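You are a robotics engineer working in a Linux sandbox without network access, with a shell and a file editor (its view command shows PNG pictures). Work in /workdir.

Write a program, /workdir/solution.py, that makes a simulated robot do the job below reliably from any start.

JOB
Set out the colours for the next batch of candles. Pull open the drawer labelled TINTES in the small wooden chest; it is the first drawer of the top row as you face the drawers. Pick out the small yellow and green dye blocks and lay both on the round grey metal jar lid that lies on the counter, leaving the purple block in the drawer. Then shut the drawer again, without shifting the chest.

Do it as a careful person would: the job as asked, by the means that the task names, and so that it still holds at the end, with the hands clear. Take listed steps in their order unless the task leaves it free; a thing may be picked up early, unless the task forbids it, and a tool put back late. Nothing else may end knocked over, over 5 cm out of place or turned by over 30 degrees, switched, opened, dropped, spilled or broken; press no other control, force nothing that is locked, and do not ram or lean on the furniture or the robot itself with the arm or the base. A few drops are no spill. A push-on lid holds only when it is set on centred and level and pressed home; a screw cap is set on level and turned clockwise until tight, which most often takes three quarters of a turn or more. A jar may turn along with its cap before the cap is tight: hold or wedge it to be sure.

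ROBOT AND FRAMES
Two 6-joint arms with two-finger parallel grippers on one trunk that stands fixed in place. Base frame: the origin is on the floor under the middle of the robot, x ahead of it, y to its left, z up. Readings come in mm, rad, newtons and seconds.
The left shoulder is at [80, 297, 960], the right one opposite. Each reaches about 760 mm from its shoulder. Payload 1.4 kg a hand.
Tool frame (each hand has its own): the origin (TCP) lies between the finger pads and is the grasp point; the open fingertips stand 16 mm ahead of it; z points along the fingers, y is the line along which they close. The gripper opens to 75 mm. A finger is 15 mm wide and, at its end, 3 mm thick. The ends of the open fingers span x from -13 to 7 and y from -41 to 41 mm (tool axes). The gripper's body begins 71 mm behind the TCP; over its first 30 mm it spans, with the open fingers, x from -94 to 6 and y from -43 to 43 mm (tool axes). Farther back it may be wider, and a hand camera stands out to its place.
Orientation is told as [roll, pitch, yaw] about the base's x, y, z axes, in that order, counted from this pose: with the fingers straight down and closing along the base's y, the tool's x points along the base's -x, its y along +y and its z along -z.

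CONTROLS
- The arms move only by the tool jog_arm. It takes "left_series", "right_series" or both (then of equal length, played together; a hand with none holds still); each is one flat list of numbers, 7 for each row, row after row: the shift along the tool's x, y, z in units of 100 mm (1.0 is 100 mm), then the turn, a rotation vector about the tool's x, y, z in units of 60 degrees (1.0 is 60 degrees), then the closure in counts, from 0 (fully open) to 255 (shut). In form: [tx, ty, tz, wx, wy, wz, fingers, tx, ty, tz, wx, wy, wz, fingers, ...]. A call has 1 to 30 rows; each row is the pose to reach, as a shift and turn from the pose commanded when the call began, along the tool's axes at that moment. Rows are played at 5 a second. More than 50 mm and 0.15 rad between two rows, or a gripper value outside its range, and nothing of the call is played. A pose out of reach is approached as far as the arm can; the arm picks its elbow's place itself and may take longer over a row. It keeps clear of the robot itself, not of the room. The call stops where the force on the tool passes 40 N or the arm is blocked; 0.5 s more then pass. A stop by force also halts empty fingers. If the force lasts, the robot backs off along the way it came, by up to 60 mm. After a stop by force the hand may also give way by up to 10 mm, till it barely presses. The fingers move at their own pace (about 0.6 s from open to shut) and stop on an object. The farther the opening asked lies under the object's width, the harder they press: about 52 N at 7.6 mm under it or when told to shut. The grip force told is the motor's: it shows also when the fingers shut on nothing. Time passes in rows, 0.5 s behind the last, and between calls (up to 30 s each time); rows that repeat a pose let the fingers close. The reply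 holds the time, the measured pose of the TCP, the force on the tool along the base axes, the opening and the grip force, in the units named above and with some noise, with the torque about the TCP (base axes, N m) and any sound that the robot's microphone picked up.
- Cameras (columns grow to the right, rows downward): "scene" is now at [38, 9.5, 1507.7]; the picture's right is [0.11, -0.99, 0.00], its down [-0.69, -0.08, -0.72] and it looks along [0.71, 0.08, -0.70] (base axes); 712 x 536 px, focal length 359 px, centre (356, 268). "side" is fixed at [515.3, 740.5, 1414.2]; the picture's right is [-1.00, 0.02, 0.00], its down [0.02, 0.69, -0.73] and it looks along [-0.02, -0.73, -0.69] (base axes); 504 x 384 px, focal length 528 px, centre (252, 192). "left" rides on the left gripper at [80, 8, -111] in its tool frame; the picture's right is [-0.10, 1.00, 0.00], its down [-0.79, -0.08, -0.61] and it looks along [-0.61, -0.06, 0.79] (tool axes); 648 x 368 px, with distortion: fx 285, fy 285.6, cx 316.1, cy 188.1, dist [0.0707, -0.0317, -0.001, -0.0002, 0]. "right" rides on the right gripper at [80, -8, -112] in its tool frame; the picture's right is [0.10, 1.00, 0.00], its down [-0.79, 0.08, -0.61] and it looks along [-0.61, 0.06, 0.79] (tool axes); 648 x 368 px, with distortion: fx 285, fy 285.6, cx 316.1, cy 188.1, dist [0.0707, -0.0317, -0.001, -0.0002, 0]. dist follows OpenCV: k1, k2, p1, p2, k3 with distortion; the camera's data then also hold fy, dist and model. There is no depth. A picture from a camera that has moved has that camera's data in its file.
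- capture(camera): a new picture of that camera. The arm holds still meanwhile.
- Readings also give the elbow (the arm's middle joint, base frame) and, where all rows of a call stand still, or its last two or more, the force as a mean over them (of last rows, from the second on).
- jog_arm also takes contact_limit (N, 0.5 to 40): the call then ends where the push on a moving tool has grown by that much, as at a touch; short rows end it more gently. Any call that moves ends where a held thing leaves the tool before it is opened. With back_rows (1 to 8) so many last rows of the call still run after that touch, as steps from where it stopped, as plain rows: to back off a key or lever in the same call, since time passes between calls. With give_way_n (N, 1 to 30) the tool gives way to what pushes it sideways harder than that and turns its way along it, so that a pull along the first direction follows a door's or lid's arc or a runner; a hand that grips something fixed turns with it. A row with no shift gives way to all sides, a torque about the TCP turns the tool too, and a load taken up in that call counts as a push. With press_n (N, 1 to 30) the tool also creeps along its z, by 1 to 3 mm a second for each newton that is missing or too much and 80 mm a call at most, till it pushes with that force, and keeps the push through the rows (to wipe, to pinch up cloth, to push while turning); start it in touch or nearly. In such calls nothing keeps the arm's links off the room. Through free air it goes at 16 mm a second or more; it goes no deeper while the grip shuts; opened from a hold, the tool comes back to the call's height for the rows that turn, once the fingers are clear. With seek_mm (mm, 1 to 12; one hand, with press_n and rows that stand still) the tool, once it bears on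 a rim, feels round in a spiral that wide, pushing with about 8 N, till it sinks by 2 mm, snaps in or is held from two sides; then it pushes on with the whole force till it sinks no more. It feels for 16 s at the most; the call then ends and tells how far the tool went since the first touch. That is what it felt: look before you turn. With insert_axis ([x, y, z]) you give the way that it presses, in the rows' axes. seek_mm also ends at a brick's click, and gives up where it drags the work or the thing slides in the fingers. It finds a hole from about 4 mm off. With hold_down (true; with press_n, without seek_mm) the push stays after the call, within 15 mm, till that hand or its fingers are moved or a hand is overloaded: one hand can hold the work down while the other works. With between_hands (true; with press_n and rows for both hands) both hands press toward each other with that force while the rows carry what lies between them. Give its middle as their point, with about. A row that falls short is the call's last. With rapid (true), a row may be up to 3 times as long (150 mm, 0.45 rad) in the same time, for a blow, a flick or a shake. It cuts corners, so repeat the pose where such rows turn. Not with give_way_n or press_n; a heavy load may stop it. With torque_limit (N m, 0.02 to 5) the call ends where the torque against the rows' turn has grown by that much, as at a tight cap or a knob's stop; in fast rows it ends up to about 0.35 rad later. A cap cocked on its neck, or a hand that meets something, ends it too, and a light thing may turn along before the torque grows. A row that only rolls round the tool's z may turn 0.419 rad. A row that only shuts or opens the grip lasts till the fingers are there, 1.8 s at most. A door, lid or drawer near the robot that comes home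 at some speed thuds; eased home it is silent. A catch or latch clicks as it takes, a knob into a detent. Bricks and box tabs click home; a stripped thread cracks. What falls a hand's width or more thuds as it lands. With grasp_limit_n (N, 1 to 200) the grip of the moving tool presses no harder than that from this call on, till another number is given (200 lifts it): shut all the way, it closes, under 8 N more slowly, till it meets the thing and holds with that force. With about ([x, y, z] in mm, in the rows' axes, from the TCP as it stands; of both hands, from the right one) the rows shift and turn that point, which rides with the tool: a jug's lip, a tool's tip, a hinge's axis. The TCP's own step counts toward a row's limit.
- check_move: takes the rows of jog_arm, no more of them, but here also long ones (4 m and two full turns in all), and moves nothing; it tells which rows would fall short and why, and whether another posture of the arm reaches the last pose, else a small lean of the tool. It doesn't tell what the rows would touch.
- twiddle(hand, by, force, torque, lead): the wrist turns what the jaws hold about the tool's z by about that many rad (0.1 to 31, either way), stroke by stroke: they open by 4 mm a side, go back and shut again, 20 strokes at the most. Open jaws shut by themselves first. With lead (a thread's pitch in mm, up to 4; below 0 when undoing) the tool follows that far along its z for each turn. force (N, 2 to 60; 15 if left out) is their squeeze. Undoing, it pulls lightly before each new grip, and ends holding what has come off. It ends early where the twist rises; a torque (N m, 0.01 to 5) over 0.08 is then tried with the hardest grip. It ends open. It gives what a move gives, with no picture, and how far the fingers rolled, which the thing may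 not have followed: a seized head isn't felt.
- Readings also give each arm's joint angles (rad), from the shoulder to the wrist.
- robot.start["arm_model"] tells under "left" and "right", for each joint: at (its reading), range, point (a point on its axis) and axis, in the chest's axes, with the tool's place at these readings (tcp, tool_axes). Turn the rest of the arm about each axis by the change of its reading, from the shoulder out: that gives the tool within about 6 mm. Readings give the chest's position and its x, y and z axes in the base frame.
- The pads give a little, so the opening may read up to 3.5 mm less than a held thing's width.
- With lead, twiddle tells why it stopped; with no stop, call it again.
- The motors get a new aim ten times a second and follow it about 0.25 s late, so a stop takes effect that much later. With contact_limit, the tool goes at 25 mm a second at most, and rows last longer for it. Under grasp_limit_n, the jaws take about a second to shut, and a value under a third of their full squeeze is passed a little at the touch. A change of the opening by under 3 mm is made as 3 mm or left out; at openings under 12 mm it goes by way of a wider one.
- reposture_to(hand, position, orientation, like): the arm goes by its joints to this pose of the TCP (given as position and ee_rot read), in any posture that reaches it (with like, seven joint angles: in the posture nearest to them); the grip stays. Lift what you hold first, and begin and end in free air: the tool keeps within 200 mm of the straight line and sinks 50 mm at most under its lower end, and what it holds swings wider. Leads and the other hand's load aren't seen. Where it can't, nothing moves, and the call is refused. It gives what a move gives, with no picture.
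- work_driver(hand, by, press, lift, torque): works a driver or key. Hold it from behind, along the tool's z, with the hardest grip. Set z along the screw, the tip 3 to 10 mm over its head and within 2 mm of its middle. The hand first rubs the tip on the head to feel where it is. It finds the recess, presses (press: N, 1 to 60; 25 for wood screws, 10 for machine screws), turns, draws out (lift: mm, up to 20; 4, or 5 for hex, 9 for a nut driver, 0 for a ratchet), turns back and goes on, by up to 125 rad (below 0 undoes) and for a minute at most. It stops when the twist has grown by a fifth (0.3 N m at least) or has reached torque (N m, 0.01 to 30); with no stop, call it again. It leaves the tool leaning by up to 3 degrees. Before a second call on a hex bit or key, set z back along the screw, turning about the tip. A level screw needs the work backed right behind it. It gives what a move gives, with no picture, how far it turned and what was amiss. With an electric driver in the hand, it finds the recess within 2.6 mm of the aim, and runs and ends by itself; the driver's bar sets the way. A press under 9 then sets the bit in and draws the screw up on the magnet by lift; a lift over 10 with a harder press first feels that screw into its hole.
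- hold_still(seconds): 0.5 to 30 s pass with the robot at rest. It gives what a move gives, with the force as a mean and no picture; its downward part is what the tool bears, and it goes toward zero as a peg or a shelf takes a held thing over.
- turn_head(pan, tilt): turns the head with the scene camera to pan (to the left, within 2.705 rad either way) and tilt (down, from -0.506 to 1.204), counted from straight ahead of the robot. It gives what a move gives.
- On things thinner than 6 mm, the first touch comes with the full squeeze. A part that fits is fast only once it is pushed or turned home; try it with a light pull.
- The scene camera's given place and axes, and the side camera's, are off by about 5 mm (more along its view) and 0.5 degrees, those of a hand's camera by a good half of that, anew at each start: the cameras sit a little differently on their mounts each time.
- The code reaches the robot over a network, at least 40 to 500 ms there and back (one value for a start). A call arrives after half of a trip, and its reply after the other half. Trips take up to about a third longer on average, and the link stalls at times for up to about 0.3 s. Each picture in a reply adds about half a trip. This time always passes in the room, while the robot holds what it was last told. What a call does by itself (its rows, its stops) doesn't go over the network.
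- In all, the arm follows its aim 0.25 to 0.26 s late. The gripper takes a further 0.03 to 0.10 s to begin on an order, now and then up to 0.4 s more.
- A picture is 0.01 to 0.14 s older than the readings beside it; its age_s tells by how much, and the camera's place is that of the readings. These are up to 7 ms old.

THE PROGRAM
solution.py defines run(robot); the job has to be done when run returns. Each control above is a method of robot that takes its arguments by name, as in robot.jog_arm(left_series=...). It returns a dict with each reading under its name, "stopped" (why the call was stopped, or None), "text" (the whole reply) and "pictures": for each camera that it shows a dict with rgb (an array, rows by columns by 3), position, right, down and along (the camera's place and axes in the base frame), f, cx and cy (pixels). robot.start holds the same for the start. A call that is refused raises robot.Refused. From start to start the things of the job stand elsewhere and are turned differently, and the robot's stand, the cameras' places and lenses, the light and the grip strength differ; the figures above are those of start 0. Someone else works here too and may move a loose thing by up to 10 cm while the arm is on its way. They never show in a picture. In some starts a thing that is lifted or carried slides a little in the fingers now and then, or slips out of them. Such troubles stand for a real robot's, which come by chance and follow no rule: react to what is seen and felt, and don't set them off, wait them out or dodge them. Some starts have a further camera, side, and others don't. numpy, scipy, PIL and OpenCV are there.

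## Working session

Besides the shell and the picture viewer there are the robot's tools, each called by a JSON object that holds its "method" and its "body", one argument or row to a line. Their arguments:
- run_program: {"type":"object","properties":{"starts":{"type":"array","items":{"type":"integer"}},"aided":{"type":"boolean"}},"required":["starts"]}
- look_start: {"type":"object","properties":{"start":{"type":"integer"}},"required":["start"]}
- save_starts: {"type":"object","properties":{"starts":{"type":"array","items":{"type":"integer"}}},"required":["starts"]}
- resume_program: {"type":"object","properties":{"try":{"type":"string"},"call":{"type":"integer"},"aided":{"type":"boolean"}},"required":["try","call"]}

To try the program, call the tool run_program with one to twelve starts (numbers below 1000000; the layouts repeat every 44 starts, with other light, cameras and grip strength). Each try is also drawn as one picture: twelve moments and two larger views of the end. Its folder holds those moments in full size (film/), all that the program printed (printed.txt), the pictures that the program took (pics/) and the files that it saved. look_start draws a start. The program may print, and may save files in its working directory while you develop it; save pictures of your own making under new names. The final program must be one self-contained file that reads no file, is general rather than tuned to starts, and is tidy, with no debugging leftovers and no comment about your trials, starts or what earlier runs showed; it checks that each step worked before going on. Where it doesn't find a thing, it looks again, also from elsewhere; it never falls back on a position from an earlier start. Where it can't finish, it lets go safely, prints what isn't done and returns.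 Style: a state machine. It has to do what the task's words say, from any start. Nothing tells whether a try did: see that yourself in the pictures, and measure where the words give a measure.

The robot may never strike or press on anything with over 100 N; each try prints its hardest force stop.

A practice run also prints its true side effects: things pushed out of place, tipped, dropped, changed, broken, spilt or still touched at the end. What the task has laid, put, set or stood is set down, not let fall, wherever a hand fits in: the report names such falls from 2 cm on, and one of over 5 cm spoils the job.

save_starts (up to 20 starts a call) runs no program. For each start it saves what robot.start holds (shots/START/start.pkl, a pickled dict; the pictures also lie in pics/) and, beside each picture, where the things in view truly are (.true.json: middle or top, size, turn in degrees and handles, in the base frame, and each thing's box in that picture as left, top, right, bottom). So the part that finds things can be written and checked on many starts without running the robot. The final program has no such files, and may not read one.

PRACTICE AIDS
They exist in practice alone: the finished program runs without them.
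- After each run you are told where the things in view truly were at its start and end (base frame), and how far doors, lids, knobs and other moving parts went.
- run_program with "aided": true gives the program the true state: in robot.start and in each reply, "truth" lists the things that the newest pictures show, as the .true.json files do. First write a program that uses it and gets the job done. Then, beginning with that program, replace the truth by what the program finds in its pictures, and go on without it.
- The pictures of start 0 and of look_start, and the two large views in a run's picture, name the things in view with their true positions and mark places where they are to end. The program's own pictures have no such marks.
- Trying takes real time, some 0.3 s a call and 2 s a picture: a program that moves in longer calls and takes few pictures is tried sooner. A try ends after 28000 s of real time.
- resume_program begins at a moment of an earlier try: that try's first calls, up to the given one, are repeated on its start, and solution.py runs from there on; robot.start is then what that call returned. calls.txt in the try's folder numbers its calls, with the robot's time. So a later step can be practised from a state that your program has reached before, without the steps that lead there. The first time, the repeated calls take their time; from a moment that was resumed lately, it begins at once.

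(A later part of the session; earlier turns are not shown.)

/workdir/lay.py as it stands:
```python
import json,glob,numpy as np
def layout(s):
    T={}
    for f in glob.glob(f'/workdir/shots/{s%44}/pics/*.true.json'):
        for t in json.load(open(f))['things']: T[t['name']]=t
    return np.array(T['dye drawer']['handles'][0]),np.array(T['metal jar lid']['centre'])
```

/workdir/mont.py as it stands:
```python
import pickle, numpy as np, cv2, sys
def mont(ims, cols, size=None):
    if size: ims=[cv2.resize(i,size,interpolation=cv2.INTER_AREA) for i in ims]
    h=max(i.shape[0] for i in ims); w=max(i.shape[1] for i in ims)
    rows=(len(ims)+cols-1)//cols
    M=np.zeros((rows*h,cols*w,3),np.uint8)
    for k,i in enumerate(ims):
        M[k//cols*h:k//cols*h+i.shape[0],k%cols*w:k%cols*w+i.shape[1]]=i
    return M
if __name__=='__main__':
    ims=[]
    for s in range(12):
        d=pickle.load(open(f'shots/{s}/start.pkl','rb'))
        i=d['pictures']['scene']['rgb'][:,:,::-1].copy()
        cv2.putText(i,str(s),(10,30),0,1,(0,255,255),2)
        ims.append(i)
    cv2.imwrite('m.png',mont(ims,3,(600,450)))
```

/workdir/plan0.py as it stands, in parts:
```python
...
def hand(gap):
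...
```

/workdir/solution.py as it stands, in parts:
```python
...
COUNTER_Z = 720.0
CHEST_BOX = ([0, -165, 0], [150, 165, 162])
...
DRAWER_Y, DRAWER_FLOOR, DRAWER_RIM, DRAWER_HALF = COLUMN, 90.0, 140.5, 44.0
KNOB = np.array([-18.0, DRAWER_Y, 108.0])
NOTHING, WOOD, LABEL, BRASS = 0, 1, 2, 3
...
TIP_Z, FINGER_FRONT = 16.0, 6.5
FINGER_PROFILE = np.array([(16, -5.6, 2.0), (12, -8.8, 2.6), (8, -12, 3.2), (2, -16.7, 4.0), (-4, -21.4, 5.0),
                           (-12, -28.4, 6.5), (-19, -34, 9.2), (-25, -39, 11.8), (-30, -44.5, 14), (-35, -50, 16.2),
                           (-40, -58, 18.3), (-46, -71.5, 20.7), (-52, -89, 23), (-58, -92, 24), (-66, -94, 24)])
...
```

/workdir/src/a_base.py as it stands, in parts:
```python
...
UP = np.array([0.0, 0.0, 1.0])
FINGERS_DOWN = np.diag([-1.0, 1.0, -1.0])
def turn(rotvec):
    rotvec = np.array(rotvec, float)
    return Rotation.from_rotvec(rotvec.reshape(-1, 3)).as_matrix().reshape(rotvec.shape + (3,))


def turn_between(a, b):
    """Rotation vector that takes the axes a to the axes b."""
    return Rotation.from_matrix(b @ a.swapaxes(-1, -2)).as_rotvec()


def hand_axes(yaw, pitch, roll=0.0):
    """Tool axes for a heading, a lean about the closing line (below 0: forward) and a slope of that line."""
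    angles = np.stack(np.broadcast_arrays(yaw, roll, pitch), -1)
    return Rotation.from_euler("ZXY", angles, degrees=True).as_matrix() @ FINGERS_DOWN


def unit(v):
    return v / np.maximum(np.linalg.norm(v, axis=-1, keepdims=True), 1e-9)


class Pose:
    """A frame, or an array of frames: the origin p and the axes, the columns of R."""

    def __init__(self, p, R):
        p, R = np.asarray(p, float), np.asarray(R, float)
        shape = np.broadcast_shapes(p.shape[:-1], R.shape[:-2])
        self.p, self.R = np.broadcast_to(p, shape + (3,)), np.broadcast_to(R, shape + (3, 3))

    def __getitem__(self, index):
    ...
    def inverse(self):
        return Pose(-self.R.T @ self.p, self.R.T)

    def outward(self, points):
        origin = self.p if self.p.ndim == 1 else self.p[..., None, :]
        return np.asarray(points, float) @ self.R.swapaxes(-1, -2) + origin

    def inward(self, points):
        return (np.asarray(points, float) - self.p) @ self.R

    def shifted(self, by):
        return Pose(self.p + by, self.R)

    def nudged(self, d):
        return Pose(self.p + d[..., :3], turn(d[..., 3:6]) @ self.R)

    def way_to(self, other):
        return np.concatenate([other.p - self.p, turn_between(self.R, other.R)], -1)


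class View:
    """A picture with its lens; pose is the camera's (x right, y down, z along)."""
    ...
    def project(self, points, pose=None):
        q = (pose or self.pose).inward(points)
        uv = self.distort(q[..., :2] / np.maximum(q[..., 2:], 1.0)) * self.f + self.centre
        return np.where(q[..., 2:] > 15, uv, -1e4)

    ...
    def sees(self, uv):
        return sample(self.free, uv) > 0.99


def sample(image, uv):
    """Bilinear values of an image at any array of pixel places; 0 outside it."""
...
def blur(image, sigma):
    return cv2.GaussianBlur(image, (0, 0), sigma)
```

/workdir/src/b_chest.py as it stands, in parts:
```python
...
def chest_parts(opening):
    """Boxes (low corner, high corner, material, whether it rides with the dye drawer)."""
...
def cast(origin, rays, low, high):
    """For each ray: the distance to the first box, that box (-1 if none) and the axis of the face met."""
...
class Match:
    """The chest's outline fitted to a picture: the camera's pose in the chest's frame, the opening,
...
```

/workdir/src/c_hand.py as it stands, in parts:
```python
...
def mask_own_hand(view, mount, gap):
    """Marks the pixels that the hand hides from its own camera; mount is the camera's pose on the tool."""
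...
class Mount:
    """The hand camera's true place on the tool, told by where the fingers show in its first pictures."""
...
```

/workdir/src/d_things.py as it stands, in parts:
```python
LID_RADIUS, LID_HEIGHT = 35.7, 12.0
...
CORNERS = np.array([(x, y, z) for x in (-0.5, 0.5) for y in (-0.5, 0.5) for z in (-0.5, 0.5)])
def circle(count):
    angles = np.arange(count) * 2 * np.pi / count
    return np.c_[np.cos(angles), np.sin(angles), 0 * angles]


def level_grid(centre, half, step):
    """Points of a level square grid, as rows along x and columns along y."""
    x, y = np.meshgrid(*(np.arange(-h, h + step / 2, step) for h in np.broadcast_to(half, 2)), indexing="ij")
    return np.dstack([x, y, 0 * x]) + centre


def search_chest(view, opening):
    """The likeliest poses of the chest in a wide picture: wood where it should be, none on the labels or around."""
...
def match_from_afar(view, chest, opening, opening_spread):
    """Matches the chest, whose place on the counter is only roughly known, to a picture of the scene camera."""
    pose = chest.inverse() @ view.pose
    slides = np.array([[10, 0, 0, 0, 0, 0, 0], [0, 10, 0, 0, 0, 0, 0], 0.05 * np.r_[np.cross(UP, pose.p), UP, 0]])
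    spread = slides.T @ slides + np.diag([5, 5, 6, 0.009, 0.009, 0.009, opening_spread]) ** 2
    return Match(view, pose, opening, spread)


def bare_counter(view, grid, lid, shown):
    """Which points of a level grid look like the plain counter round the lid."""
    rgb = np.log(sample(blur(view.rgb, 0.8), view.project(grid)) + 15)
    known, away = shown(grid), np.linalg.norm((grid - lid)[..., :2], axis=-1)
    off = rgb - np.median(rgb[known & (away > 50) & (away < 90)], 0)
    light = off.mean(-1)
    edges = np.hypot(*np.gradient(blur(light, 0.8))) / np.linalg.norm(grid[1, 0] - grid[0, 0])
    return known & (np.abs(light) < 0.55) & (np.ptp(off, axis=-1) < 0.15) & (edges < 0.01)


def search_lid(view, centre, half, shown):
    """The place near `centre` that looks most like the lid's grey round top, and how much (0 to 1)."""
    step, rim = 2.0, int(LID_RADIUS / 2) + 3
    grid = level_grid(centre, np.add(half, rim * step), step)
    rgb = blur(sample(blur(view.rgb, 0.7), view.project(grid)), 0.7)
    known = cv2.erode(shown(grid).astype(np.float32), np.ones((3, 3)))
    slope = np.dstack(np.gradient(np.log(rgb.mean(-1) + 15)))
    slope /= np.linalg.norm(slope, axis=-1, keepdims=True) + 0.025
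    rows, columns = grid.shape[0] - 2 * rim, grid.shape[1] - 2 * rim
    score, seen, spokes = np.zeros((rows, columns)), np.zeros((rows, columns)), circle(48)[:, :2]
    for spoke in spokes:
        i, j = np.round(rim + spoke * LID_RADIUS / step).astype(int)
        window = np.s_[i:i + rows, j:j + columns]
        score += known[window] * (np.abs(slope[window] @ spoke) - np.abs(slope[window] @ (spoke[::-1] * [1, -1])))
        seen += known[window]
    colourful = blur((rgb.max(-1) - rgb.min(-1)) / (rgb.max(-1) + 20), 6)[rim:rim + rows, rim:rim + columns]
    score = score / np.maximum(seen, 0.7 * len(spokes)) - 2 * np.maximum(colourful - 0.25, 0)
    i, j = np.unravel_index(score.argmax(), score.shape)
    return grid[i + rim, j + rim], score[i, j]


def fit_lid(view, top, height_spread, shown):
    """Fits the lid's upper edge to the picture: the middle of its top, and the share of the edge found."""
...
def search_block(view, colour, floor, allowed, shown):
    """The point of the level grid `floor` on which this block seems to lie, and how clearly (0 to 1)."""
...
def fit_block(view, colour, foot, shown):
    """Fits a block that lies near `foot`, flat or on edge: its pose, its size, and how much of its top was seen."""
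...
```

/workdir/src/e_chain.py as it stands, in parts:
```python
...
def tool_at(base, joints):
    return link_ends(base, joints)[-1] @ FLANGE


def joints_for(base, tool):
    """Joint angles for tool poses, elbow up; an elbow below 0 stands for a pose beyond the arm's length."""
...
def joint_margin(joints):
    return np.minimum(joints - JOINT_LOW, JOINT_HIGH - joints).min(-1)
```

View /workdir/m.png

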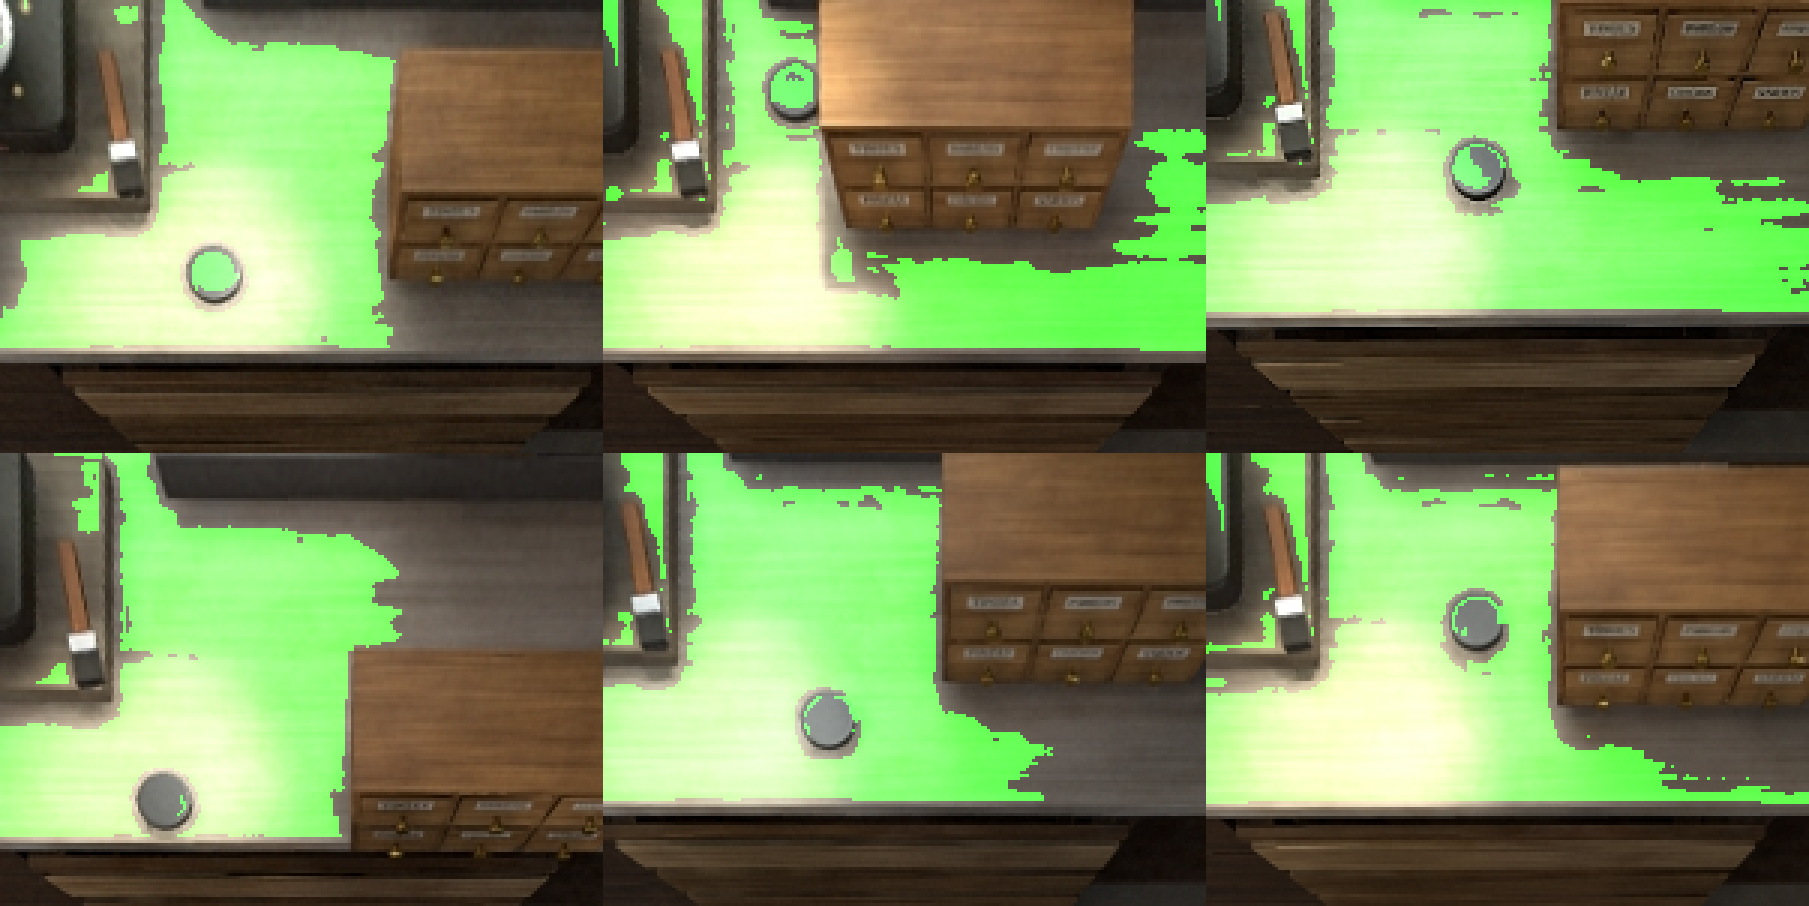

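```bash
cd /workdir; python - <<'E'
s=open('src/d_things.py').read()
i=s.index('def bare_counter'); j=s.index('def search_lid')
s=s[:i]+'''def bare_counter(view, grid, lid, shown):
    """Which points of a level grid show plain counter that runs on unbroken from the lid's surroundings."""
    rgb = np.log(sample(blur(view.rgb, 0.8), view.project(grid)) + 15)
    known, away = shown(grid), np.linalg.norm((grid - lid)[..., :2], axis=-1)
    around = known & (away > 50) & (away < 90)
    off = rgb - np.median(rgb[around], 0)
    light = off.mean(-1)
    edges = np.hypot(*np.gradient(blur(light, 1.0))) / np.linalg.norm(grid[1, 0] - grid[0, 0])
    plain = known & (np.abs(light) < 0.9) & (np.ptp(off, axis=-1) < 0.2) & (edges < 0.012)
    patches = cv2.connectedComponents(cv2.erode(np.uint8(plain), np.ones((3, 3))), connectivity=4)[1]
    sizes = np.bincount(patches[around], minlength=2)
    return patches == 1 + sizes[1:].argmax()


'''+s[j:]
open('src/d_things.py','w').write(s)
E
cat > src/f_room.py <<'E'


class Solid:
    """A box, or an upright cylinder, about the origin of its pose."""

    def __init__(self, pose, size, cylinder=False):
        self.pose, self.size, self.cylinder = pose, np.array(size, float), cylinder

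    @classmethod
    def between(cls, low, high, frame=Pose(np.zeros(3), np.eye(3))):
        return cls(Pose(frame.outward(np.add(low, high) / 2), frame.R), np.subtract(high, low))

    def corners(self):
        return self.pose.outward(CORNERS * self.size)

    def top(self):
        return self.pose.p[2] + self.size[2] / 2

    def distance(self, points):
        x, y, z = np.abs(np.float32(self.pose.R.T) @ np.float32(points - self.pose.p).reshape(-1, 3).T)
        if self.cylinder:
            x, y = np.hypot(x, y), 0 * y
        x, y, z = (v - float(s) / 2 for v, s in zip((x, y, z), self.size))
        outside = np.sqrt(x.clip(0) ** 2 + y.clip(0) ** 2 + z.clip(0) ** 2)
        return (outside + np.maximum(np.maximum(x, y), z).clip(None, 0)).reshape(np.shape(points)[:-1])


ROBOT_TABLE = Solid.between([-400, -600, 0], [163, 600, 846])
ROBOT_PARTS = [ROBOT_TABLE, Solid(Pose([0, 0, 1200], np.eye(3)), [110, 110, 900], True)]
ROBOT_PARTS += [Solid(Pose(base - 60 * UP, np.eye(3)), [130, 130, 220], True) for base in ARM_BASE.values()]


def clearance(points, radii, solids):
    """For each set of spheres, the least distance to any of the solids, counted up to 60 mm."""
    least = np.full(points.shape[:-2], 60.0)
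    flat = points.reshape(-1, 3)
    if len(flat):
        low, high = flat.min(0) - 100, flat.max(0) + 100
        for solid in solids:
            corners = solid.corners()
            if (corners.max(0) > low).all() and (corners.min(0) < high).all():
                least = np.minimum(least, (solid.distance(points) - radii).min(-1))
    return least


class Room:
    """What has been seen of the chest, its drawer, the lid, the blocks and the bare counter (base frame)."""

    def __init__(self):
        self.chest = self.lid = self.bare = None
        self.opening, self.opening_spread = 0.0, 1.0
        self.blocks = {}
        self.counter = level_grid([550, 0, COUNTER_Z], [340, 480], 4.0)

    def drawer(self):
        """The frame at the middle of the front end of the drawer's floor."""
        return self.chest @ Pose([-self.opening, DRAWER_Y, DRAWER_FLOOR], np.eye(3))

    def in_drawer(self, point):
        x, y, z = self.drawer().inward(point)
        return 0 < x < 140 and abs(y) < DRAWER_HALF and 0 < z < 20

    def on_lid(self, point):
        return np.linalg.norm((point - self.lid)[:2]) < LID_RADIUS - 9 and point[2] > self.lid[2]

    def slide_drawer(self, opening, spread):
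        for block in self.blocks.values():
            if self.in_drawer(block.pose.p):
                block.pose = block.pose.shifted(self.chest.R[:, 0] * (self.opening - opening))
        self.opening, self.opening_spread = opening, spread

    def solids(self, knob=True):
        """Everything fixed that a hand must keep clear of."""
        found = ROBOT_PARTS + [Solid.between([163, -900, 0], [1200, 900, COUNTER_Z])]
        if self.chest is not None:
            found += [Solid.between(low, high, self.chest)
                      for low, high, material, rides in zip(*chest_parts(self.opening))
                      if material == WOOD or material == BRASS and (knob or not rides)]
        if self.lid is not None:
            size = [2 * LID_RADIUS, 2 * LID_RADIUS, LID_HEIGHT]
            found.append(Solid(Pose(self.lid - UP * LID_HEIGHT / 2, np.eye(3)), size, True))
        return found

    def solids_over(self, foot):
        """The same, with whatever bears a block at `foot` sunk out of the fingertips' way."""
        return [Solid(solid.pose.shifted(-14 * UP), solid.size, solid.cylinder)
                if solid.distance(foot - UP) < 8 and abs(solid.top() - foot[2]) < 8 else solid
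                for solid in self.solids()]

    def hidden(self, eye, points):
        """Which points the chest hides from the eye."""
        low, high, material, _ = chest_parts(self.opening)
        origin, keep = self.chest.inward(eye), material != LABEL
        rays = self.chest.inward(points).reshape(-1, 3) - origin
        first = np.concatenate([cast(origin, unit(rays[i:i + 8000]), low[keep], high[keep])[0]
                                for i in range(0, len(rays), 8000)])
        return (first < np.linalg.norm(rays, axis=1) - 0.5).reshape(np.shape(points)[:-1])

    def shown_in(self, view):
        return lambda points: view.sees(view.project(points)) & ~self.hidden(view.pose.p, points)

    def bare_margin(self, points):
        """How far the plain counter runs on round the places under these points."""
        cells = (points[..., :2] - self.counter[0, 0, :2]) / (self.counter[1, 1] - self.counter[0, 0])[:2]
        return sample(self.bare, cells[..., ::-1])

    def see_chest(self, view):
        """Finds the chest in a picture of the scene camera, whose pose is then told by the chest's."""
        def best_match(guesses):
            return max((match_from_afar(view, guess, self.opening, self.opening_spread) for guess in guesses),
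                       key=lambda match: match.count)

        match = None if self.chest is None else best_match([self.chest])
        if match is None or match.share < 0.6:
            match = best_match(search_chest(view, self.opening))
        if match.share < 0.6 or match.count < 180:
            return False
        seen = view.pose @ match.pose.inverse()
        ray = seen.p - view.pose.p
        chest = Pose(seen.p + ray * (COUNTER_Z - seen.p[2]) / ray[2],
                     turn(UP * np.arctan2(seen.R[1, 0], seen.R[0, 0])))
        if self.chest is None or np.abs(self.chest.way_to(chest) * [1, 1, 1, 0, 0, 300]).max() > 12:
            self.chest, self.blocks = chest, {}
        view.pose = self.chest @ match.pose
        if self.opening_spread > 1:
            self.slide_drawer(max(match.opening, 0.0), 1.0)
        return True

    def see_lid(self, view, near=None, within=0):
        """Finds the lid near a place, or anywhere on the counter in a picture of the scene camera."""
        shown, anywhere = self.shown_in(view), near is None
        centre, half = (self.counter.mean((0, 1)), [300, 380]) if anywhere else (near, within)
        top, score = search_lid(view, np.r_[centre[:2], COUNTER_Z + LID_HEIGHT], half, shown)
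        top, share = fit_lid(view, top, 1.0 if anywhere else 3.0, shown)
        if score < 0.36 or share < 0.45:
            return False
        self.lid = top
        if anywhere:
            bare = bare_counter(view, self.counter, top, shown)
            step = np.linalg.norm(self.counter[1, 0] - self.counter[0, 0])
            self.bare = cv2.distanceTransform(np.uint8(bare), cv2.DIST_L2, 5) * step
        return True

    def floor(self, name):
        """A grid on one of the surfaces where a block can lie, and which of its points belong to it."""
        if name == "drawer":
            grid = level_grid([55, 0, 0], [52, DRAWER_HALF], 1.5)
            return self.drawer().outward(grid), (grid[..., 0] > 8) & (np.abs(grid[..., 1]) < DRAWER_HALF - 3)
        if name == "lid":
            grid = level_grid(self.lid, 54, 1.5)
            return grid, np.linalg.norm(grid - self.lid, axis=-1) < LID_RADIUS
        if name == "chest":
            grid = level_grid([75, 0, CHEST_BOX[1][2]], [75, 165], 2.0)
            return self.chest.outward(grid), np.ones(grid.shape[:2], bool)
        grid = level_grid(self.counter.mean((0, 1)), [300, 400], 2.0)
        return grid, np.linalg.norm((grid - self.lid)[..., :2], axis=-1) > LID_RADIUS + 3

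    def spot_block(self, view, colour, floors):
        """The likeliest foot of this block on the named surfaces, and how clearly it shows."""
        return max((search_block(view, colour, *self.floor(name), self.shown_in(view)) for name in floors),
                   key=lambda found: found[1])

    def see_block(self, view, colour, foot):
        """Notes the block's pose if it lies near `foot` in full view."""
        shown = self.shown_in(view)
        pose, size, fill = fit_block(view, colour, foot, shown)
        if pose is None or fill < 0.5 or shown(Solid(pose, size).corners()[1::2]).mean() < 0.7:
            return False
        self.blocks[colour] = Solid(pose, size)
        return True
E
cat > src/g_arm.py <<'E'


class Setback(Exception):
    """A step did not go as planned."""


class Link:
    """The robot, with the newest of each of its readings."""

    def __init__(self, robot):
        self.robot, self.readings = robot, dict(robot.start)

    def call(self, control, **arguments):
        try:
            reply = getattr(self.robot, control)(**arguments)
        except self.robot.Refused as refusal:
            raise Setback(f"{control} was refused: {refusal}") from None
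        self.readings.update(reply)
        return reply

    def picture(self, camera):
        return View(self.call("capture", camera=camera)["pictures"][camera])


def hand_spheres():
    """Spheres that cover the shut hand: x, y, z, radius, and the side to which each goes as the hand opens."""
    depth, back, thick = FINGER_PROFILE[::-1].T
    spheres = []
    for k, z in enumerate(np.r_[np.arange(16, -55, -2.5), -60, -66]):
        edge, outer = np.interp(z, depth, back), np.interp(z, depth, thick)
        section = [(FINGER_FRONT, outer), (edge, outer)] + [(edge / 2, outer)] * (k % 3 == 0)
        section += [(FINGER_FRONT, 0), (edge, 0)] * (k < 6 or k % 4 == 0)
        spheres += [(x, side * y, z, 0, side) for x, y in section for side in (-1, 1)]
    spheres += [(x, y, -85, 17, 0) for x in (-79, -56, -32, -9) for y in (-29, 0, 29)]
    spheres += [(-44, 0, z, radius, 0) for z, radius in ((-120, 36), (-166, 42), (-205, 45), (-240, 45))]
    spheres += [(20, 0, -125, 12, 0), (45, 0, -125, 12, 0), (80, 0, -111, 28, 0)]
    return np.array(spheres, float)


HAND = hand_spheres()
FULL_GAP = 75.0
# How far each joint comes to rest short of its command, going up and going down.
JOINT_LAG = np.radians([0.17, 0.72, 0.66, 0.5, 0.36, 0.27]) * [[1], [-1]]
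PARK = {"left": Pose([300, 380, 1000], FINGERS_DOWN), "right": Pose([290, -440, 1000], FINGERS_DOWN)}
SWIFT, STEADY, GENTLE = 30.0, 10.0, 4.0  # mm a row


def hand_points(tools, gap):
    opened = np.asarray(gap)[..., None, None] / 2 * HAND[:, 4:] * tools.R[..., None, :, 1]
    return tools.outward(HAND[:, :3]) + opened


def hand_clearance(tools, gap, solids, held=None):
    """The clearance of the hand at these poses, and of a block that it holds (given in the tool's frame)."""
    least = clearance(hand_points(tools, gap), HAND[:, 3], solids)
    return least if held is None else np.minimum(least, clearance(tools.outward(held.corners()), 0, solids))


class Arm:
    """One arm. Its readings are off, so a Kalman filter learns from each picture of the chest what has to be added
    to the six joint angles and to the base. Poses given to it and told by it are true ones."""

    def __init__(self, link, room, side):
        self.link, self.room, self.side, self.base = link, room, side, ARM_BASE[side]
        self.command = self.read()
        self.mount = Mount(self.command.inverse() @ View(link.readings["pictures"][side]).pose)
        self.errors = np.zeros(9)
        self.cover = np.diag(np.r_[np.radians([1.5, 2, 2, 2, 2, 2]), 8, 8, 3] ** 2)
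        self.last_seen = self.joints()
        self.lag = JOINT_LAG.copy()
        self.fingers, self.held, self.free = 0, None, None

    def read(self):
        angles = self.link.readings[self.side + "_ee_rot"]
        return Pose(self.link.readings[self.side + "_position"],
                    Rotation.from_euler("xyz", angles).as_matrix() @ FINGERS_DOWN)

    def gap(self):
        return float(self.link.readings[self.side + "_finger_gap"])

    def joints(self):
        return joints_for(self.base, self.read())

    def pose_at(self, joints, errors=None):
        errors = self.errors if errors is None else errors
        return tool_at(self.base, joints + errors[..., :6]).shifted(errors[..., 6:])

    def pose(self):
        return self.pose_at(self.joints())

    def joints_to(self, tools):
        return joints_for(self.base + self.errors[6:], tools) - self.errors[:6]

    def reaches(self, tools, margin=0.0):
        """Whether the joints can take the tool there, with the camera clear of the robot's own table."""
        joints = self.joints_to(tools)
        camera = (tool_at(self.base, joints) @ self.mount.nominal).p
        return (joint_margin(joints) >= margin) & ((camera[..., 0] > 192) | (camera[..., 2] > 875))

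    def play(self, tools, **options):
        """Sends tool poses, as the robot reads them, as the rows of one call."""
        local = self.command.inverse() @ tools
        rows = np.c_[local.p / 100, turn_between(np.eye(3), local.R) / np.radians(60), [self.fingers] * len(local.p)]
        reply = self.link.call("jog_arm", **{self.side + "_series": rows.ravel().tolist()}, **options)
        self.command = tools[-1]
        short = [f"{key}: {reply[key]}" for key in reply if "out of reach" in key]
        if reply["stopped"] or short:
            self.command = self.read()
            raise Setback(f"the {self.side} arm stopped: {reply['stopped'] or short[0]}")

    def lead(self):
        return joints_for(self.base, self.command) - self.joints()

    def glide(self, corners, pace):
        """Follows a line through these joint angles, eased in and out, each joint led by what friction holds back."""
        start = self.joints()
        corners = np.vstack([start, corners])
        line = along(corners, np.arange(len(corners)), np.linspace(0, len(corners) - 1, 6 * len(corners)))
        tools = tool_at(self.base, line)
        steps = np.linalg.norm(tools[:-1].way_to(tools[1:]).reshape(-1, 2, 3), axis=-1) * [1, 300]
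        length = np.r_[0, np.cumsum(steps.max(1) + 1e-6)]
        share = np.linspace(0, 1, int(1.5 * length[-1] / pace) + 4)[1:]
        rows = along(line, length, length[-1] * share ** 2 * (3 - 2 * share))
        lead, leads = self.lead(), []
        for k, step in enumerate(np.diff(rows, axis=0, prepend=[start])):
            ahead = (np.sign(step) * (rows[k:] - rows[k] + step)).max(0)
            lead = np.where(ahead > np.radians(0.05), np.where(step > 0, *self.lag), lead)
            leads.append(lead)
        for part in np.array_split(rows + leads, -(-len(rows) // 24)):
            self.play(tool_at(self.base, part))

    def settle(self, goal, tolerance):
        """Corrects the joints that fell short or ran over; tells how far the tool stays from its goal."""
        for corrections in range(4, -1, -1):
            now = self.joints()
            miss = np.linalg.norm(tool_at(self.base, now).p - tool_at(self.base, goal).p)
            if miss < tolerance and np.abs(goal - now).max() < np.radians(0.8) or not corrections:
                return miss
            up, down = self.lag
            lead, most = self.lead(), np.radians(0.6)
            aim = goal + np.where(goal > now, lead.clip(up, up + most), lead.clip(down - most, down))
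            aim = np.where(np.abs(goal - now) > np.radians(0.04), aim, now + lead)
            self.play(tool_at(self.base, np.linspace(now + lead, aim, 3)[1:]))

    def follow(self, tools, pace, tolerance=None):
        """Glides through true poses; with a tolerance it comes to rest on the last and tells by how much it missed."""
        joints = self.joints_to(tools).reshape(-1, 6)
        if joint_margin(joints).min() < -0.02 and joints[:, 2].min() < 0.1:
            raise Setback(f"the {self.side} arm cannot reach so far")
        self.glide(joints, pace)
        return self.settle(joints[-1], tolerance) if tolerance else 0.0

    def grip(self, gap, force=200):
        self.fingers = int(round(255 * np.clip(1 - gap / FULL_GAP, 0, 1)))
        self.play(self.command.shifted(np.zeros((6 if gap == 0 else 3, 3))), grasp_limit_n=force)

    def look(self):
        """Takes a picture with the hand's camera and learns from the chest in it; the view gets its true pose."""
        view = self.link.picture(self.side)
        joints = joints_for(self.base, view.pose @ self.mount.nominal.inverse())
        if self.held is None:
            self.mount.learn(view, self.gap())
        mask_own_hand(view, self.mount.pose, self.gap())
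        self.free = view
        moved, self.last_seen = np.abs(joints - self.last_seen), joints
        drift = 0.012 * moved + np.minimum(moved, np.radians(0.4)) * [0.7, 0.15, 0.15, 0.2, 0.4, 0.4]
        self.cover += np.diag(np.r_[drift + 1e-4, np.full(3, 0.1 + 0.7 * moved.max())] ** 2)
        self.sure = self.learn(view, joints)
        view.pose = self.pose_at(joints) @ self.mount.pose
        return view

    def learn(self, view, joints):
        """The filter's update; tells whether the chest showed where it should."""
        room = self.room

        def camera(errors):
            return room.chest.inverse() @ self.pose_at(joints, errors) @ self.mount.pose

        steps = np.diag([1e-4] * 6 + [0.01] * 3)
        slopes, cover = np.zeros((7, 10)), np.zeros((10, 10))
        slopes[:6, :9] = camera(self.errors).way_to(camera(self.errors + steps)).T / steps.diagonal()
        slopes[6, 9], cover[:9, :9], cover[9, 9] = 1, self.cover, room.opening_spread ** 2
        for doubt in (1.5, 4.0):
            spread = doubt ** 2 * (slopes @ cover @ slopes.T + np.diag([0.4] * 3 + [0.002] * 3 + [0.1]) ** 2)
            match = Match(view, camera(self.errors), room.opening, spread)
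            if match.share > 0.7:
                break
        if match.share < 0.6 or match.count < 25:
            if match.count > 100 * match.share and match.share < 0.45:
                raise Setback("the chest is not where it was seen")
            return False
        told, change = match.told / 3, np.zeros(10)
        cover = np.linalg.inv(np.linalg.inv(cover) + slopes.T @ told @ slopes)
        for _ in range(3):
            left = np.r_[camera(self.errors + change[:9]).way_to(match.pose), match.opening - room.opening - change[9]]
            change = cover @ slopes.T @ (told @ (left + slopes @ change) + match.pull / 3)
        self.errors, self.cover = self.errors + change[:9], cover[:9, :9]
        room.slide_drawer(room.opening + change[9], np.hypot(np.sqrt(cover[9, 9]), 0.3))
        return True
E
python - <<'E'
s=open('/workdir/src/a_base.py').read()
s=s.replace('''class Pose:''','''def along(rows, marks, places):
    """The rows, which stand at these marks, interpolated at other places."""
    return np.stack([np.interp(places, marks, column) for column in rows.T], -1)


def combinations(*ranges):
    return np.stack(np.meshgrid(*ranges, indexing="ij"), -1).reshape(-1, len(ranges)).T.astype(float)


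class Pose:''',1)
open('/workdir/src/a_base.py','w').write(s)
E
```

```text
(no output)
```

```bash
cd /workdir; cat > src/h_plan.py <<'E'


CLEAR = 24.0  # mm round the hand on its way from one place to another
WAY_STEP = 5.0
KNOB_GAP, LET_GO = 40.0, 9.0
HAND_OVER = 3.0  # the cost of laying a block on the counter for the other arm
Plan = namedtuple("Plan", "cost arm way gap")


def strain(arm, tools):
    """The cost of postures near the arm's full length or a joint's end; infinite beyond them."""
    joints = arm.joints_to(tools)
    cost = 8 * np.maximum(0.55 - joints[..., 2], 0) + 10 * np.maximum(0.15 - joint_margin(joints), 0)
    return np.where(arm.reaches(tools, 0.02), cost, np.inf)


def way_out(arm, tool, gap, solids, held=None):
    """The clearest line of poses from a tight place out into free air, or None."""
    steps = np.arange(0, 181, WAY_STEP)
    slant, upright, lean, side = combinations(np.radians([0, 15, 30, 45, 60, 90]), [0, 15, 35], [0, 0.003], [0, 1])
    back = unit(np.array([arm.base - tool.p, np.cross(UP, tool.R[:, 1])]) * [1, 1, 0])[side.astype(int)]
    later = np.maximum(steps - upright[:, None], 0)[..., None]
    onward = np.cos(slant)[:, None] * UP + np.sin(slant)[:, None] * back
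    ways = tool.nudged(np.concatenate([steps[:, None] * UP + later * (onward - UP)[:, None],
                                       later * (lean[:, None] * np.cross(UP, back))[:, None]], -1))
    room = hand_clearance(ways, gap, solids, held)
    beyond = np.cumsum((room >= CLEAR) & (steps >= 50), 1)
    used = beyond - ((room >= CLEAR) & (steps >= 50)) == 0
    cost = np.where(used, np.exp(-room / 3) + 0.02, 0).sum(1) + 0.3 * slant + 50 * lean + 5 * (beyond[:, -1] == 0)
    joints = arm.joints_to(ways)
    cost += np.where(used, np.where(arm.reaches(ways), 2 * np.maximum(0.5 - joints[..., 2], 0), np.inf), 0).max(1)
    cost[np.where(used, room, 60).min(1) < min(room[0, 0], 3) - 1.5] = np.inf
    best = cost.argmin()
    return ways[best][used[best]] if np.isfinite(cost[best]) else None


def first_with_way(options, solids):
    """Of (cost, arm, tool, gap), the cheapest to which a way leads."""
    for cost, arm, tool, gap in sorted(options, key=lambda option: option[0])[:12]:
        way = way_out(arm, tool, gap, solids) if np.isfinite(cost) else None
        if way is not None:
            return Plan(cost, arm, way, gap)
    return None


def route(arm, goal, solids):
    """Joint angles that lead to the goal: straight if that is clear, else by way of raised poses."""
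    def raised(tool, height):
        tools = tool.shifted(height * UP + np.arange(0, 201, 10)[:, None] * unit((arm.base - tool.p) * [1, 1, 0]))
        joints = arm.joints_to(tools)
        return joints[np.minimum(joint_margin(joints), 0).argmax()].clip(JOINT_LOW, JOINT_HIGH)

    start, options = arm.pose(), []
    for first, last in combinations([0, 40, 90, 160], [0, 40, 90, 160]).T:
        corners = np.array([arm.joints(), raised(start, first), raised(goal, last), arm.joints_to(goal)])
        tools = arm.pose_at(along(corners, range(4), np.r_[0:1:6j, 1:2:30j, 2:3:6j]))
        room = hand_clearance(tools, arm.gap(), solids, arm.held)
        gone = np.r_[0, np.cumsum(np.linalg.norm(np.diff(tools.p, axis=0), axis=1))]
        wanted = np.minimum(np.minimum(room[0] + 0.15 * gone, room[-1] + 0.15 * (gone[-1] - gone)), CLEAR + 10)
        options.append((gone[-1] + 40 * (wanted - room).max() + 100 * np.maximum(-room.min(), 0), corners[1:]))
    return min(options, key=lambda option: option[0])[1]


def plan_view(arms, room, targets):
    """An arm and a pose from which its camera sees as many of the points as it can, and some of the chest."""
    bearing, height, reach = combinations(np.radians(range(0, 360, 30)), np.radians([42, 55, 68, 82]), [190, 230, 290])
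    eyes = targets.mean(0) + reach[:, None] * np.c_[np.cos(height) * np.cos(bearing),
                                                    np.cos(height) * np.sin(bearing), np.sin(height)]
    marks = room.chest.outward([(x, y, z) for x, z in ((-4, 60), (-4, 137), (0, 162), (100, 162))
                                for y in (-60, 50, 165)] + [(-4 - room.opening, DRAWER_Y + y, 150) for y in (-48, 48)])
    points = np.vstack([targets[::1 + len(targets) // 60], marks])
    open_to_eye = np.array([~room.hidden(eye, points - 0.01 * (points - eye)) for eye in eyes])
    yaw, pitch, roll = combinations(range(-120, 121, 20), range(-45, 31, 15), range(-45, 46, 15))
    options = []
    for arm in arms:
        cameras = Pose(eyes, (hand_axes(yaw, pitch, roll) @ arm.mount.pose.R)[:, None])
        tools = cameras @ arm.mount.pose.inverse()
        cost = strain(arm, tools) + 0.004 * reach + 0.01 * np.abs(roll)[:, None] - 0.8 * np.sin(height)
        i, j = np.nonzero(np.isfinite(cost))
        if not len(i):
            continue
        uv = arm.view.project((points - eyes[j, None]) @ cameras.R[i, j], Pose(np.zeros(3), np.eye(3)))
        seen = arm.view.sees(uv) & (np.abs(uv / arm.view.centre - 1) < 0.9).all(-1) & open_to_eye[j]
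        cost = cost[i, j] + 10 * (1 - seen[:, :-len(marks)].mean(1)) - 0.35 * seen[:, -len(marks):].sum(1).clip(0, 7)
        cost += 0.3 * np.abs(arm.joints_to(tools[i, j]) - arm.joints()).max(-1)
        best = np.argsort(cost)[:1500]
        tools, cost = tools[i[best], j[best]], cost[best]
        cost += np.maximum(CLEAR + 6 - hand_clearance(tools, arm.gap(), room.solids()), 0)
        options.append((cost.min(), arm, tools[cost.argmin()]))
    if not options:
        raise Setback("no hand's camera can be brought to look there")
    return min(options, key=lambda option: option[0])[1:]


def plan_knob(arms, room, opening):
    """How to take the knob so that the same hold can slide the drawer to this opening."""
    yaw, pitch, shallow = combinations([-8, 0, 8], range(-70, -24, 5), [0, 1])
    axes = room.chest.R @ hand_axes(yaw, pitch)
    on_pad = [-1, 0, 9] + shallow[:, None] * [-2.5, 0, 2]
    tools = Pose(room.chest.outward(KNOB - [room.opening, 0, 0]) - (axes @ on_pad[..., None])[..., 0], axes)
    stroke = np.linspace(0, room.opening - opening, 4)[:, None, None] * room.chest.R[:, 0]
    cost = 6 * np.exp(-hand_clearance(tools, KNOB_GAP, room.solids(knob=False)[1:]) / 2)
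    cost += 0.2 * np.abs(yaw) + ((pitch + 45) / 15) ** 2 + shallow
    options = [(total, arm, tools[k], KNOB_GAP) for arm in arms
               for k, total in enumerate(cost + strain(arm, tools.shifted(stroke)).max(0))]
    return first_with_way(options, room.solids())


def lowest_tip(axes, gap):
    return hand_points(Pose(np.zeros(3), axes), gap)[..., :40, 2].min(-1)


def laid_poses(room, spots, axes, held):
    """Tool poses that bring the held block down on these spots, and the costs of the hand's surroundings there."""
    gap = np.abs(held.pose.R[1]) @ held.size + LET_GO
    low = np.minimum(lowest_tip(axes, gap), (axes[:, 2] @ held.corners().T).min(-1))
    tools = Pose(spots - np.c_[(axes @ held.pose.p)[:, :2], low - 1.0], axes)
    cost = 6 * np.exp(-hand_clearance(tools, gap, room.solids_over(spots.reshape(-1, 3).mean(0))) / 5)
    cost += 12 * np.exp(-hand_clearance(tools, gap, room.blocks.values(), held) / 3)
    camera = tools.outward(HAND[-1:, :3])[..., 0, :]
    unknown = np.clip(1 - room.bare_margin(camera) / 30, 0, 1)
    return tools, cost + 3 * unknown * np.clip((COUNTER_Z + 100 - camera[..., 2]) / 30, 0, 1), gap


def tilt_cost(normals, axes):
    """For a block's flat side (tool frame, rows) and tool axes (columns): the cost of how it leans when laid."""
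    tilt = np.degrees(np.arccos(np.abs(normals @ axes[:, 2].T).clip(0, 1)))
    return np.minimum((tilt / 20) ** 2, 5 + tilt / 20)


def placings(arm, room, spot, held):
    """The tool axes with which the arm can lay the held block on the spot, and their costs."""
    yaw, pitch, roll = combinations(range(-120, 121, 10), range(-60, 21, 5), [-10, 0, 10])
    axes = hand_axes(yaw, pitch, roll)
    cost = strain(arm, Pose(spot - axes @ [2, 0, TIP_Z], axes)) + (pitch / 45) ** 2 + (roll / 15) ** 2
    axes, cost = axes[np.isfinite(cost)], cost[np.isfinite(cost)]
    return axes, cost + laid_poses(room, spot, axes, held)[1]


def lid_placings(arm, room):
    """The same for a spot on the lid, before a block is in the hand."""
    empty = copy(room)
    empty.blocks = {}
    return placings(arm, empty, room.lid, Solid(Pose([1, 0, 11], np.eye(3)), FLAT))


def plan_laying(arm, room, spots):
    """How to lay the held block on one of the spots, which lie close together."""
    held, empty = arm.held, copy(room)
    empty.blocks = {}
    axes, cost = placings(arm, empty, spots.mean(0), held)
    tilt = tilt_cost(held.pose.R[None, :, held.size.argmin()], axes)[0]
    best = np.argsort(cost + tilt)[:40]
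    if not len(best):
        return None
    tools, cost, gap = laid_poses(room, spots[:, None], axes[best], held)
    cost += strain(arm, tools) + tilt[best] + 1 - tools.R[..., 2, 2] ** 2
    options = [(cost[k], arm, tools[k], gap) for k in np.ndindex(cost.shape)]
    return first_with_way(options, room.solids_over(spots.mean(0)) + list(room.blocks.values()))


def lid_spots(room):
    return room.lid + 15 * circle(12)


def hand_over_spots(arms, room):
    """Places on the bare counter, best first, that both arms reach and from which the chest is in sight."""
    spots = room.counter[::3, ::3].reshape(-1, 3)
    cost = 0.1 * np.maximum(60 - room.bare_margin(spots), 0) + np.where(room.bare_margin(spots) < 30, np.inf, 0)
    cost += 0.004 * np.linalg.norm(spots - room.drawer().p, axis=1)
    cost += 0.05 * np.maximum(120 - np.min([solid.distance(spots + 100 * UP) for solid in room.solids()[4:]
                                            if solid.top() > COUNTER_Z], 0), 0)
    for arm in arms:
        out = spots - arm.base
        axes = hand_axes(np.degrees(np.arctan2(out[:, 1], out[:, 0])), np.array([[-15], [-25], [-35]]))
        cost += (strain(arm, Pose(spots - axes @ [2, 0, TIP_Z], axes)) + [[0], [0.5], [1.5]]).min(0)
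    return spots[np.argsort(cost)[:min(np.isfinite(cost).sum(), 5)]]


def held_as(block, tool):
    """The block in the tool's frame once the pads have centred it and set it upright between them."""
    pose = tool.inverse() @ block.pose
    side = pose.R[:, np.abs(pose.R[1]).argmax()]
    return Solid(Pose(pose.p * [1, 0, 1], turn(np.cross(side, [0, np.sign(side[1]), 0])) @ pose.R), block.size)


def plan_pick(arms, room, colour):
    """The arm and the grasp that take this block with the most room and best bring it on to the lid."""
    block, options = room.blocks[colour], []
    foot = block.pose.p - UP * block.size[2] / 2
    others = [other for other in room.blocks.values() if other is not block]
    solids = room.solids_over(foot) + others
    pad = np.array([(x, 0, z) for x in np.arange(-14, 7, 1.5) for z in np.arange(4, 16.1, 1.5)
                    if x >= np.interp(z, *FINGER_PROFILE[::-1, :2].T)])

    def grasps(axes, spare, shift):
        gap = np.abs(axes[..., 1] @ block.pose.R) @ (block.size - 1) + 1 + 2 * spare
        low, on_pad = lowest_tip(axes, gap), pad @ axes.swapaxes(-1, -2)
        depth = block.size[2] - 0.5 + low[..., None] - on_pad[..., 2]
        weight = depth.clip(1e-6, 1)[..., None]
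        middle = (on_pad * weight).sum(-2) / weight.sum(-2)
        tools = Pose(foot + shift + np.concatenate([-middle[..., :2], 0.5 - low[..., None]], -1), axes)
        cost = 6 * np.exp(-hand_clearance(tools, gap, solids) / 2.5) + 0.02 * (shift ** 2).sum(-1)
        cost += 12 * np.exp(-(spare - np.abs((shift * axes[..., 1]).sum(-1))) / 2)
        hold = depth.max(-1) - BLOCK_WIDTH / 2 * np.abs(axes[..., 2, 1])
        return tools, gap, cost + 0.25 * np.maximum(6 - hold, 0) ** 2

    quarter, askew, pitch, roll = combinations(range(0, 360, 90), range(-25, 26, 5), range(-55, 21, 5), range(-12, 13, 4))
    every = block.pose.R @ hand_axes(quarter + askew, pitch, roll)
    onward = {arm: lid_placings(arm, room) for arm in arms}
    by_other = HAND_OVER + min(cost.min(initial=np.inf) for _, cost in onward.values())
    for arm in arms:
        keep = np.isfinite(strain(arm, Pose(foot - every @ [2, 0, TIP_Z], every)))
        axes, own = every[keep], (askew[keep] / 20) ** 2
        normals = block.pose.R[:, block.size.argmin()] @ axes
        places, costs = onward[arm]
        own += (tilt_cost(normals, places) + costs).min(1, initial=by_other)
        tools, _, cost = grasps(axes, 4.0, np.zeros(3))
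        best = np.argsort(cost + own + strain(arm, tools))[:50]
        if not len(best):
            continue
        spare, x, y = combinations([2.5, 3.5, 5, 7], [-3, -1.5, 0, 1.5, 3], [-3, -1.5, 0, 1.5, 3])
        tools, gap, cost = grasps(axes[best, None], spare, np.c_[x, y, 0 * x])
        cost += own[best, None] + strain(arm, tools)
        options += [(cost[k, i], arm, tools[k, i], gap[k, i]) for k, i in enumerate(cost.argmin(1))]
    return first_with_way(options, solids + [block])
E
sed -i 's/self.fingers, self.held, self.free = 0, None, None/self.fingers, self.held, self.view, self.sure = 0, None, None, False/; s/        self.free = view/        self.view = view/' src/g_arm.py
python - <<'E'
s=open('/workdir/src/a_base.py').read()
s="from collections import namedtuple\nfrom copy import copy\nfrom enum import Enum, auto\n\n"+s
open('/workdir/src/a_base.py','w').write(s)
E
cat > t20.py <<'E'
from dev import *
from lay import layout
import sys
class R: 
    class Refused(Exception): pass
def setup(s):
    r=R(); r.start=pickle.load(open('shots/%d/start.pkl'%s,'rb')); link=Link(r); room=Room(); k,l=layout(s)
    room.chest=Pose(k-KNOB,np.eye(3)); room.lid=np.r_[l[:2],732]; 
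    g=room.counter; b=(g[...,0]>400)&(np.abs(g[...,1])<330); room.bare=cv2.distanceTransform(np.uint8(b),cv2.DIST_L2,5)*4
    arms=[Arm(link,room,h) for h in ARM_BASE]
    for a in arms: a.view=View(r.start['pictures'][a.side]); mask_own_hand(a.view,a.mount.pose,75)
    return room,arms
def ang(T): y,r,p=Rotation.from_matrix(T.R@FINGERS_DOWN).as_euler('ZXY',degrees=True); return '%4.0f%4.0f%4.0f'%(y,p,r)
def d(p): return 'None' if p is None else '%s c%.1f%s g%2.0f n%d'%(p.arm.side[0],p.cost,ang(p.way[0]),p.gap,len(p.way.p))
if __name__=='__main__':
  for s in map(int,sys.argv[1:]):
    t=time.time(); room,arms=setup(s); o='%2d K %s'%(s,d(plan_knob(arms,room,97))); room.opening=97
    g,al=room.floor('drawer'); a,T=plan_view(arms,room,(g+UP*8)[10:58:4,6:-6:4].reshape(-1,3)); o+=' V %s%s'%(a.side[0],ang(T))
    for c,(x,y,w) in dict(yellow=(40.4,24,0),green=(52.4,0,20),purple=(64.4,-24,40)).items(): room.blocks[c]=Solid(room.drawer()@Pose([x,y,4],turn(UP*np.radians(w))),FLAT)
    for c in('green','yellow'):
      for k in range(2):
        p=plan_pick(arms,room,c); o+='\n    %s pick %s'%(c[0],d(p)); a=p.arm; b=room.blocks.pop(c); a.held=held_as(b,p.way[0])
        o+=' cl %.1f'%hand_clearance(p.way[0],p.gap,room.solids_over(b.pose.p-4*UP))
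        w=way_out(a,p.way[0],14,room.solids_over(b.pose.p-4*UP),a.held); o+=' out %s'%(w and len(w.p))
        q=plan_laying(a,room,lid_spots(room)); other=HAND_OVER+min(lid_placings(x,room)[1].min(initial=np.inf) for x in arms); o+=' lid %s vs %.1f'%(d(q),other)
        st=q is None or q.cost>other+1
        if st:
            sp=hand_over_spots(arms,room)[0]; q=plan_laying(a,room,sp[None]); o+=' stage %s %s'%(sp[:2],d(q))
        P=q.way[0]@a.held.pose; room.blocks[c]=Solid(Pose(np.r_[P.p[:2],724 if st else 736],turn(UP*np.arctan2(P.R[1,0],P.R[0,0]))),FLAT); a.held=None
        if not st: break
    print(o,'%.0fs'%(time.time()-t),flush=True)
E
python t20.py 23 17 0 28 42
```

```text
23 K l c1.9  -0 -35   0 g40 n12 V l  -0   0   0
    g pick l c1.7 -80 -25   0 g30 n13 cl 6.7 out 11 lid l c0.5  40 -20   0 g23 n11 vs 3.4
    y pick l c1.2 -90  -5  -4 g28 n16 cl 7.3 out 17 lid l c0.4  -0   0   0 g23 n11 vs 3.4 5s
17 K r c0.2  -0 -45   0 g40 n11 V r -80  30  45
    g pick r c8.6  10 -35   0 g23 n11 cl 1.7 out 11 lid r c1.5  50 -45 -10 g23 n11 vs 3.9
    y pick r c12.0  10 -30  12 g24 n16 cl 3.6 out 19 lid r c3.3  50 -50 -10 g23 n11 vs 3.9 4sTraceback (most recent call last):
  File "/workdir/t20.py", line 28, in <module>
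    sp=hand_over_spots(arms,room)[0]; q=plan_laying(a,room,sp[None]); o+=' stage %s %s'%(sp[:2],d(q))
       ~~~~~~~~~~~~~~~^^^^^^^^^^^
  File "/workdir/src/h_plan.py", line 175, in hand_over_spots
    axes = hand_axes(np.degrees(np.arctan2(out[:, 1], out[:, 0])), np.array([[-15], [-25], [-35]]))
  File "/workdir/src/a_base.py", line 26, in hand_axes
    return Rotation.from_euler("ZXY", angles, degrees=True).as_matrix() @ FINGERS_DOWN
           ~~~~~~~~~~~~~~~~~~~^^^^^^^^^^^^^^^^^^^^^^^^^^^^^
  File "scipy/spatial/transform/_rotation.pyx", line 1428, in scipy.spatial.transform._rotation.Rotation.from_euler
  File "scipy/spatial/transform/_rotation.pyx", line 541, in scipy.spatial.transform._rotation._format_angles
ValueError: Expected `angles` to be at most 2-dimensional with width equal to number of axes specified, got (3, 4617, 3) for shape
```

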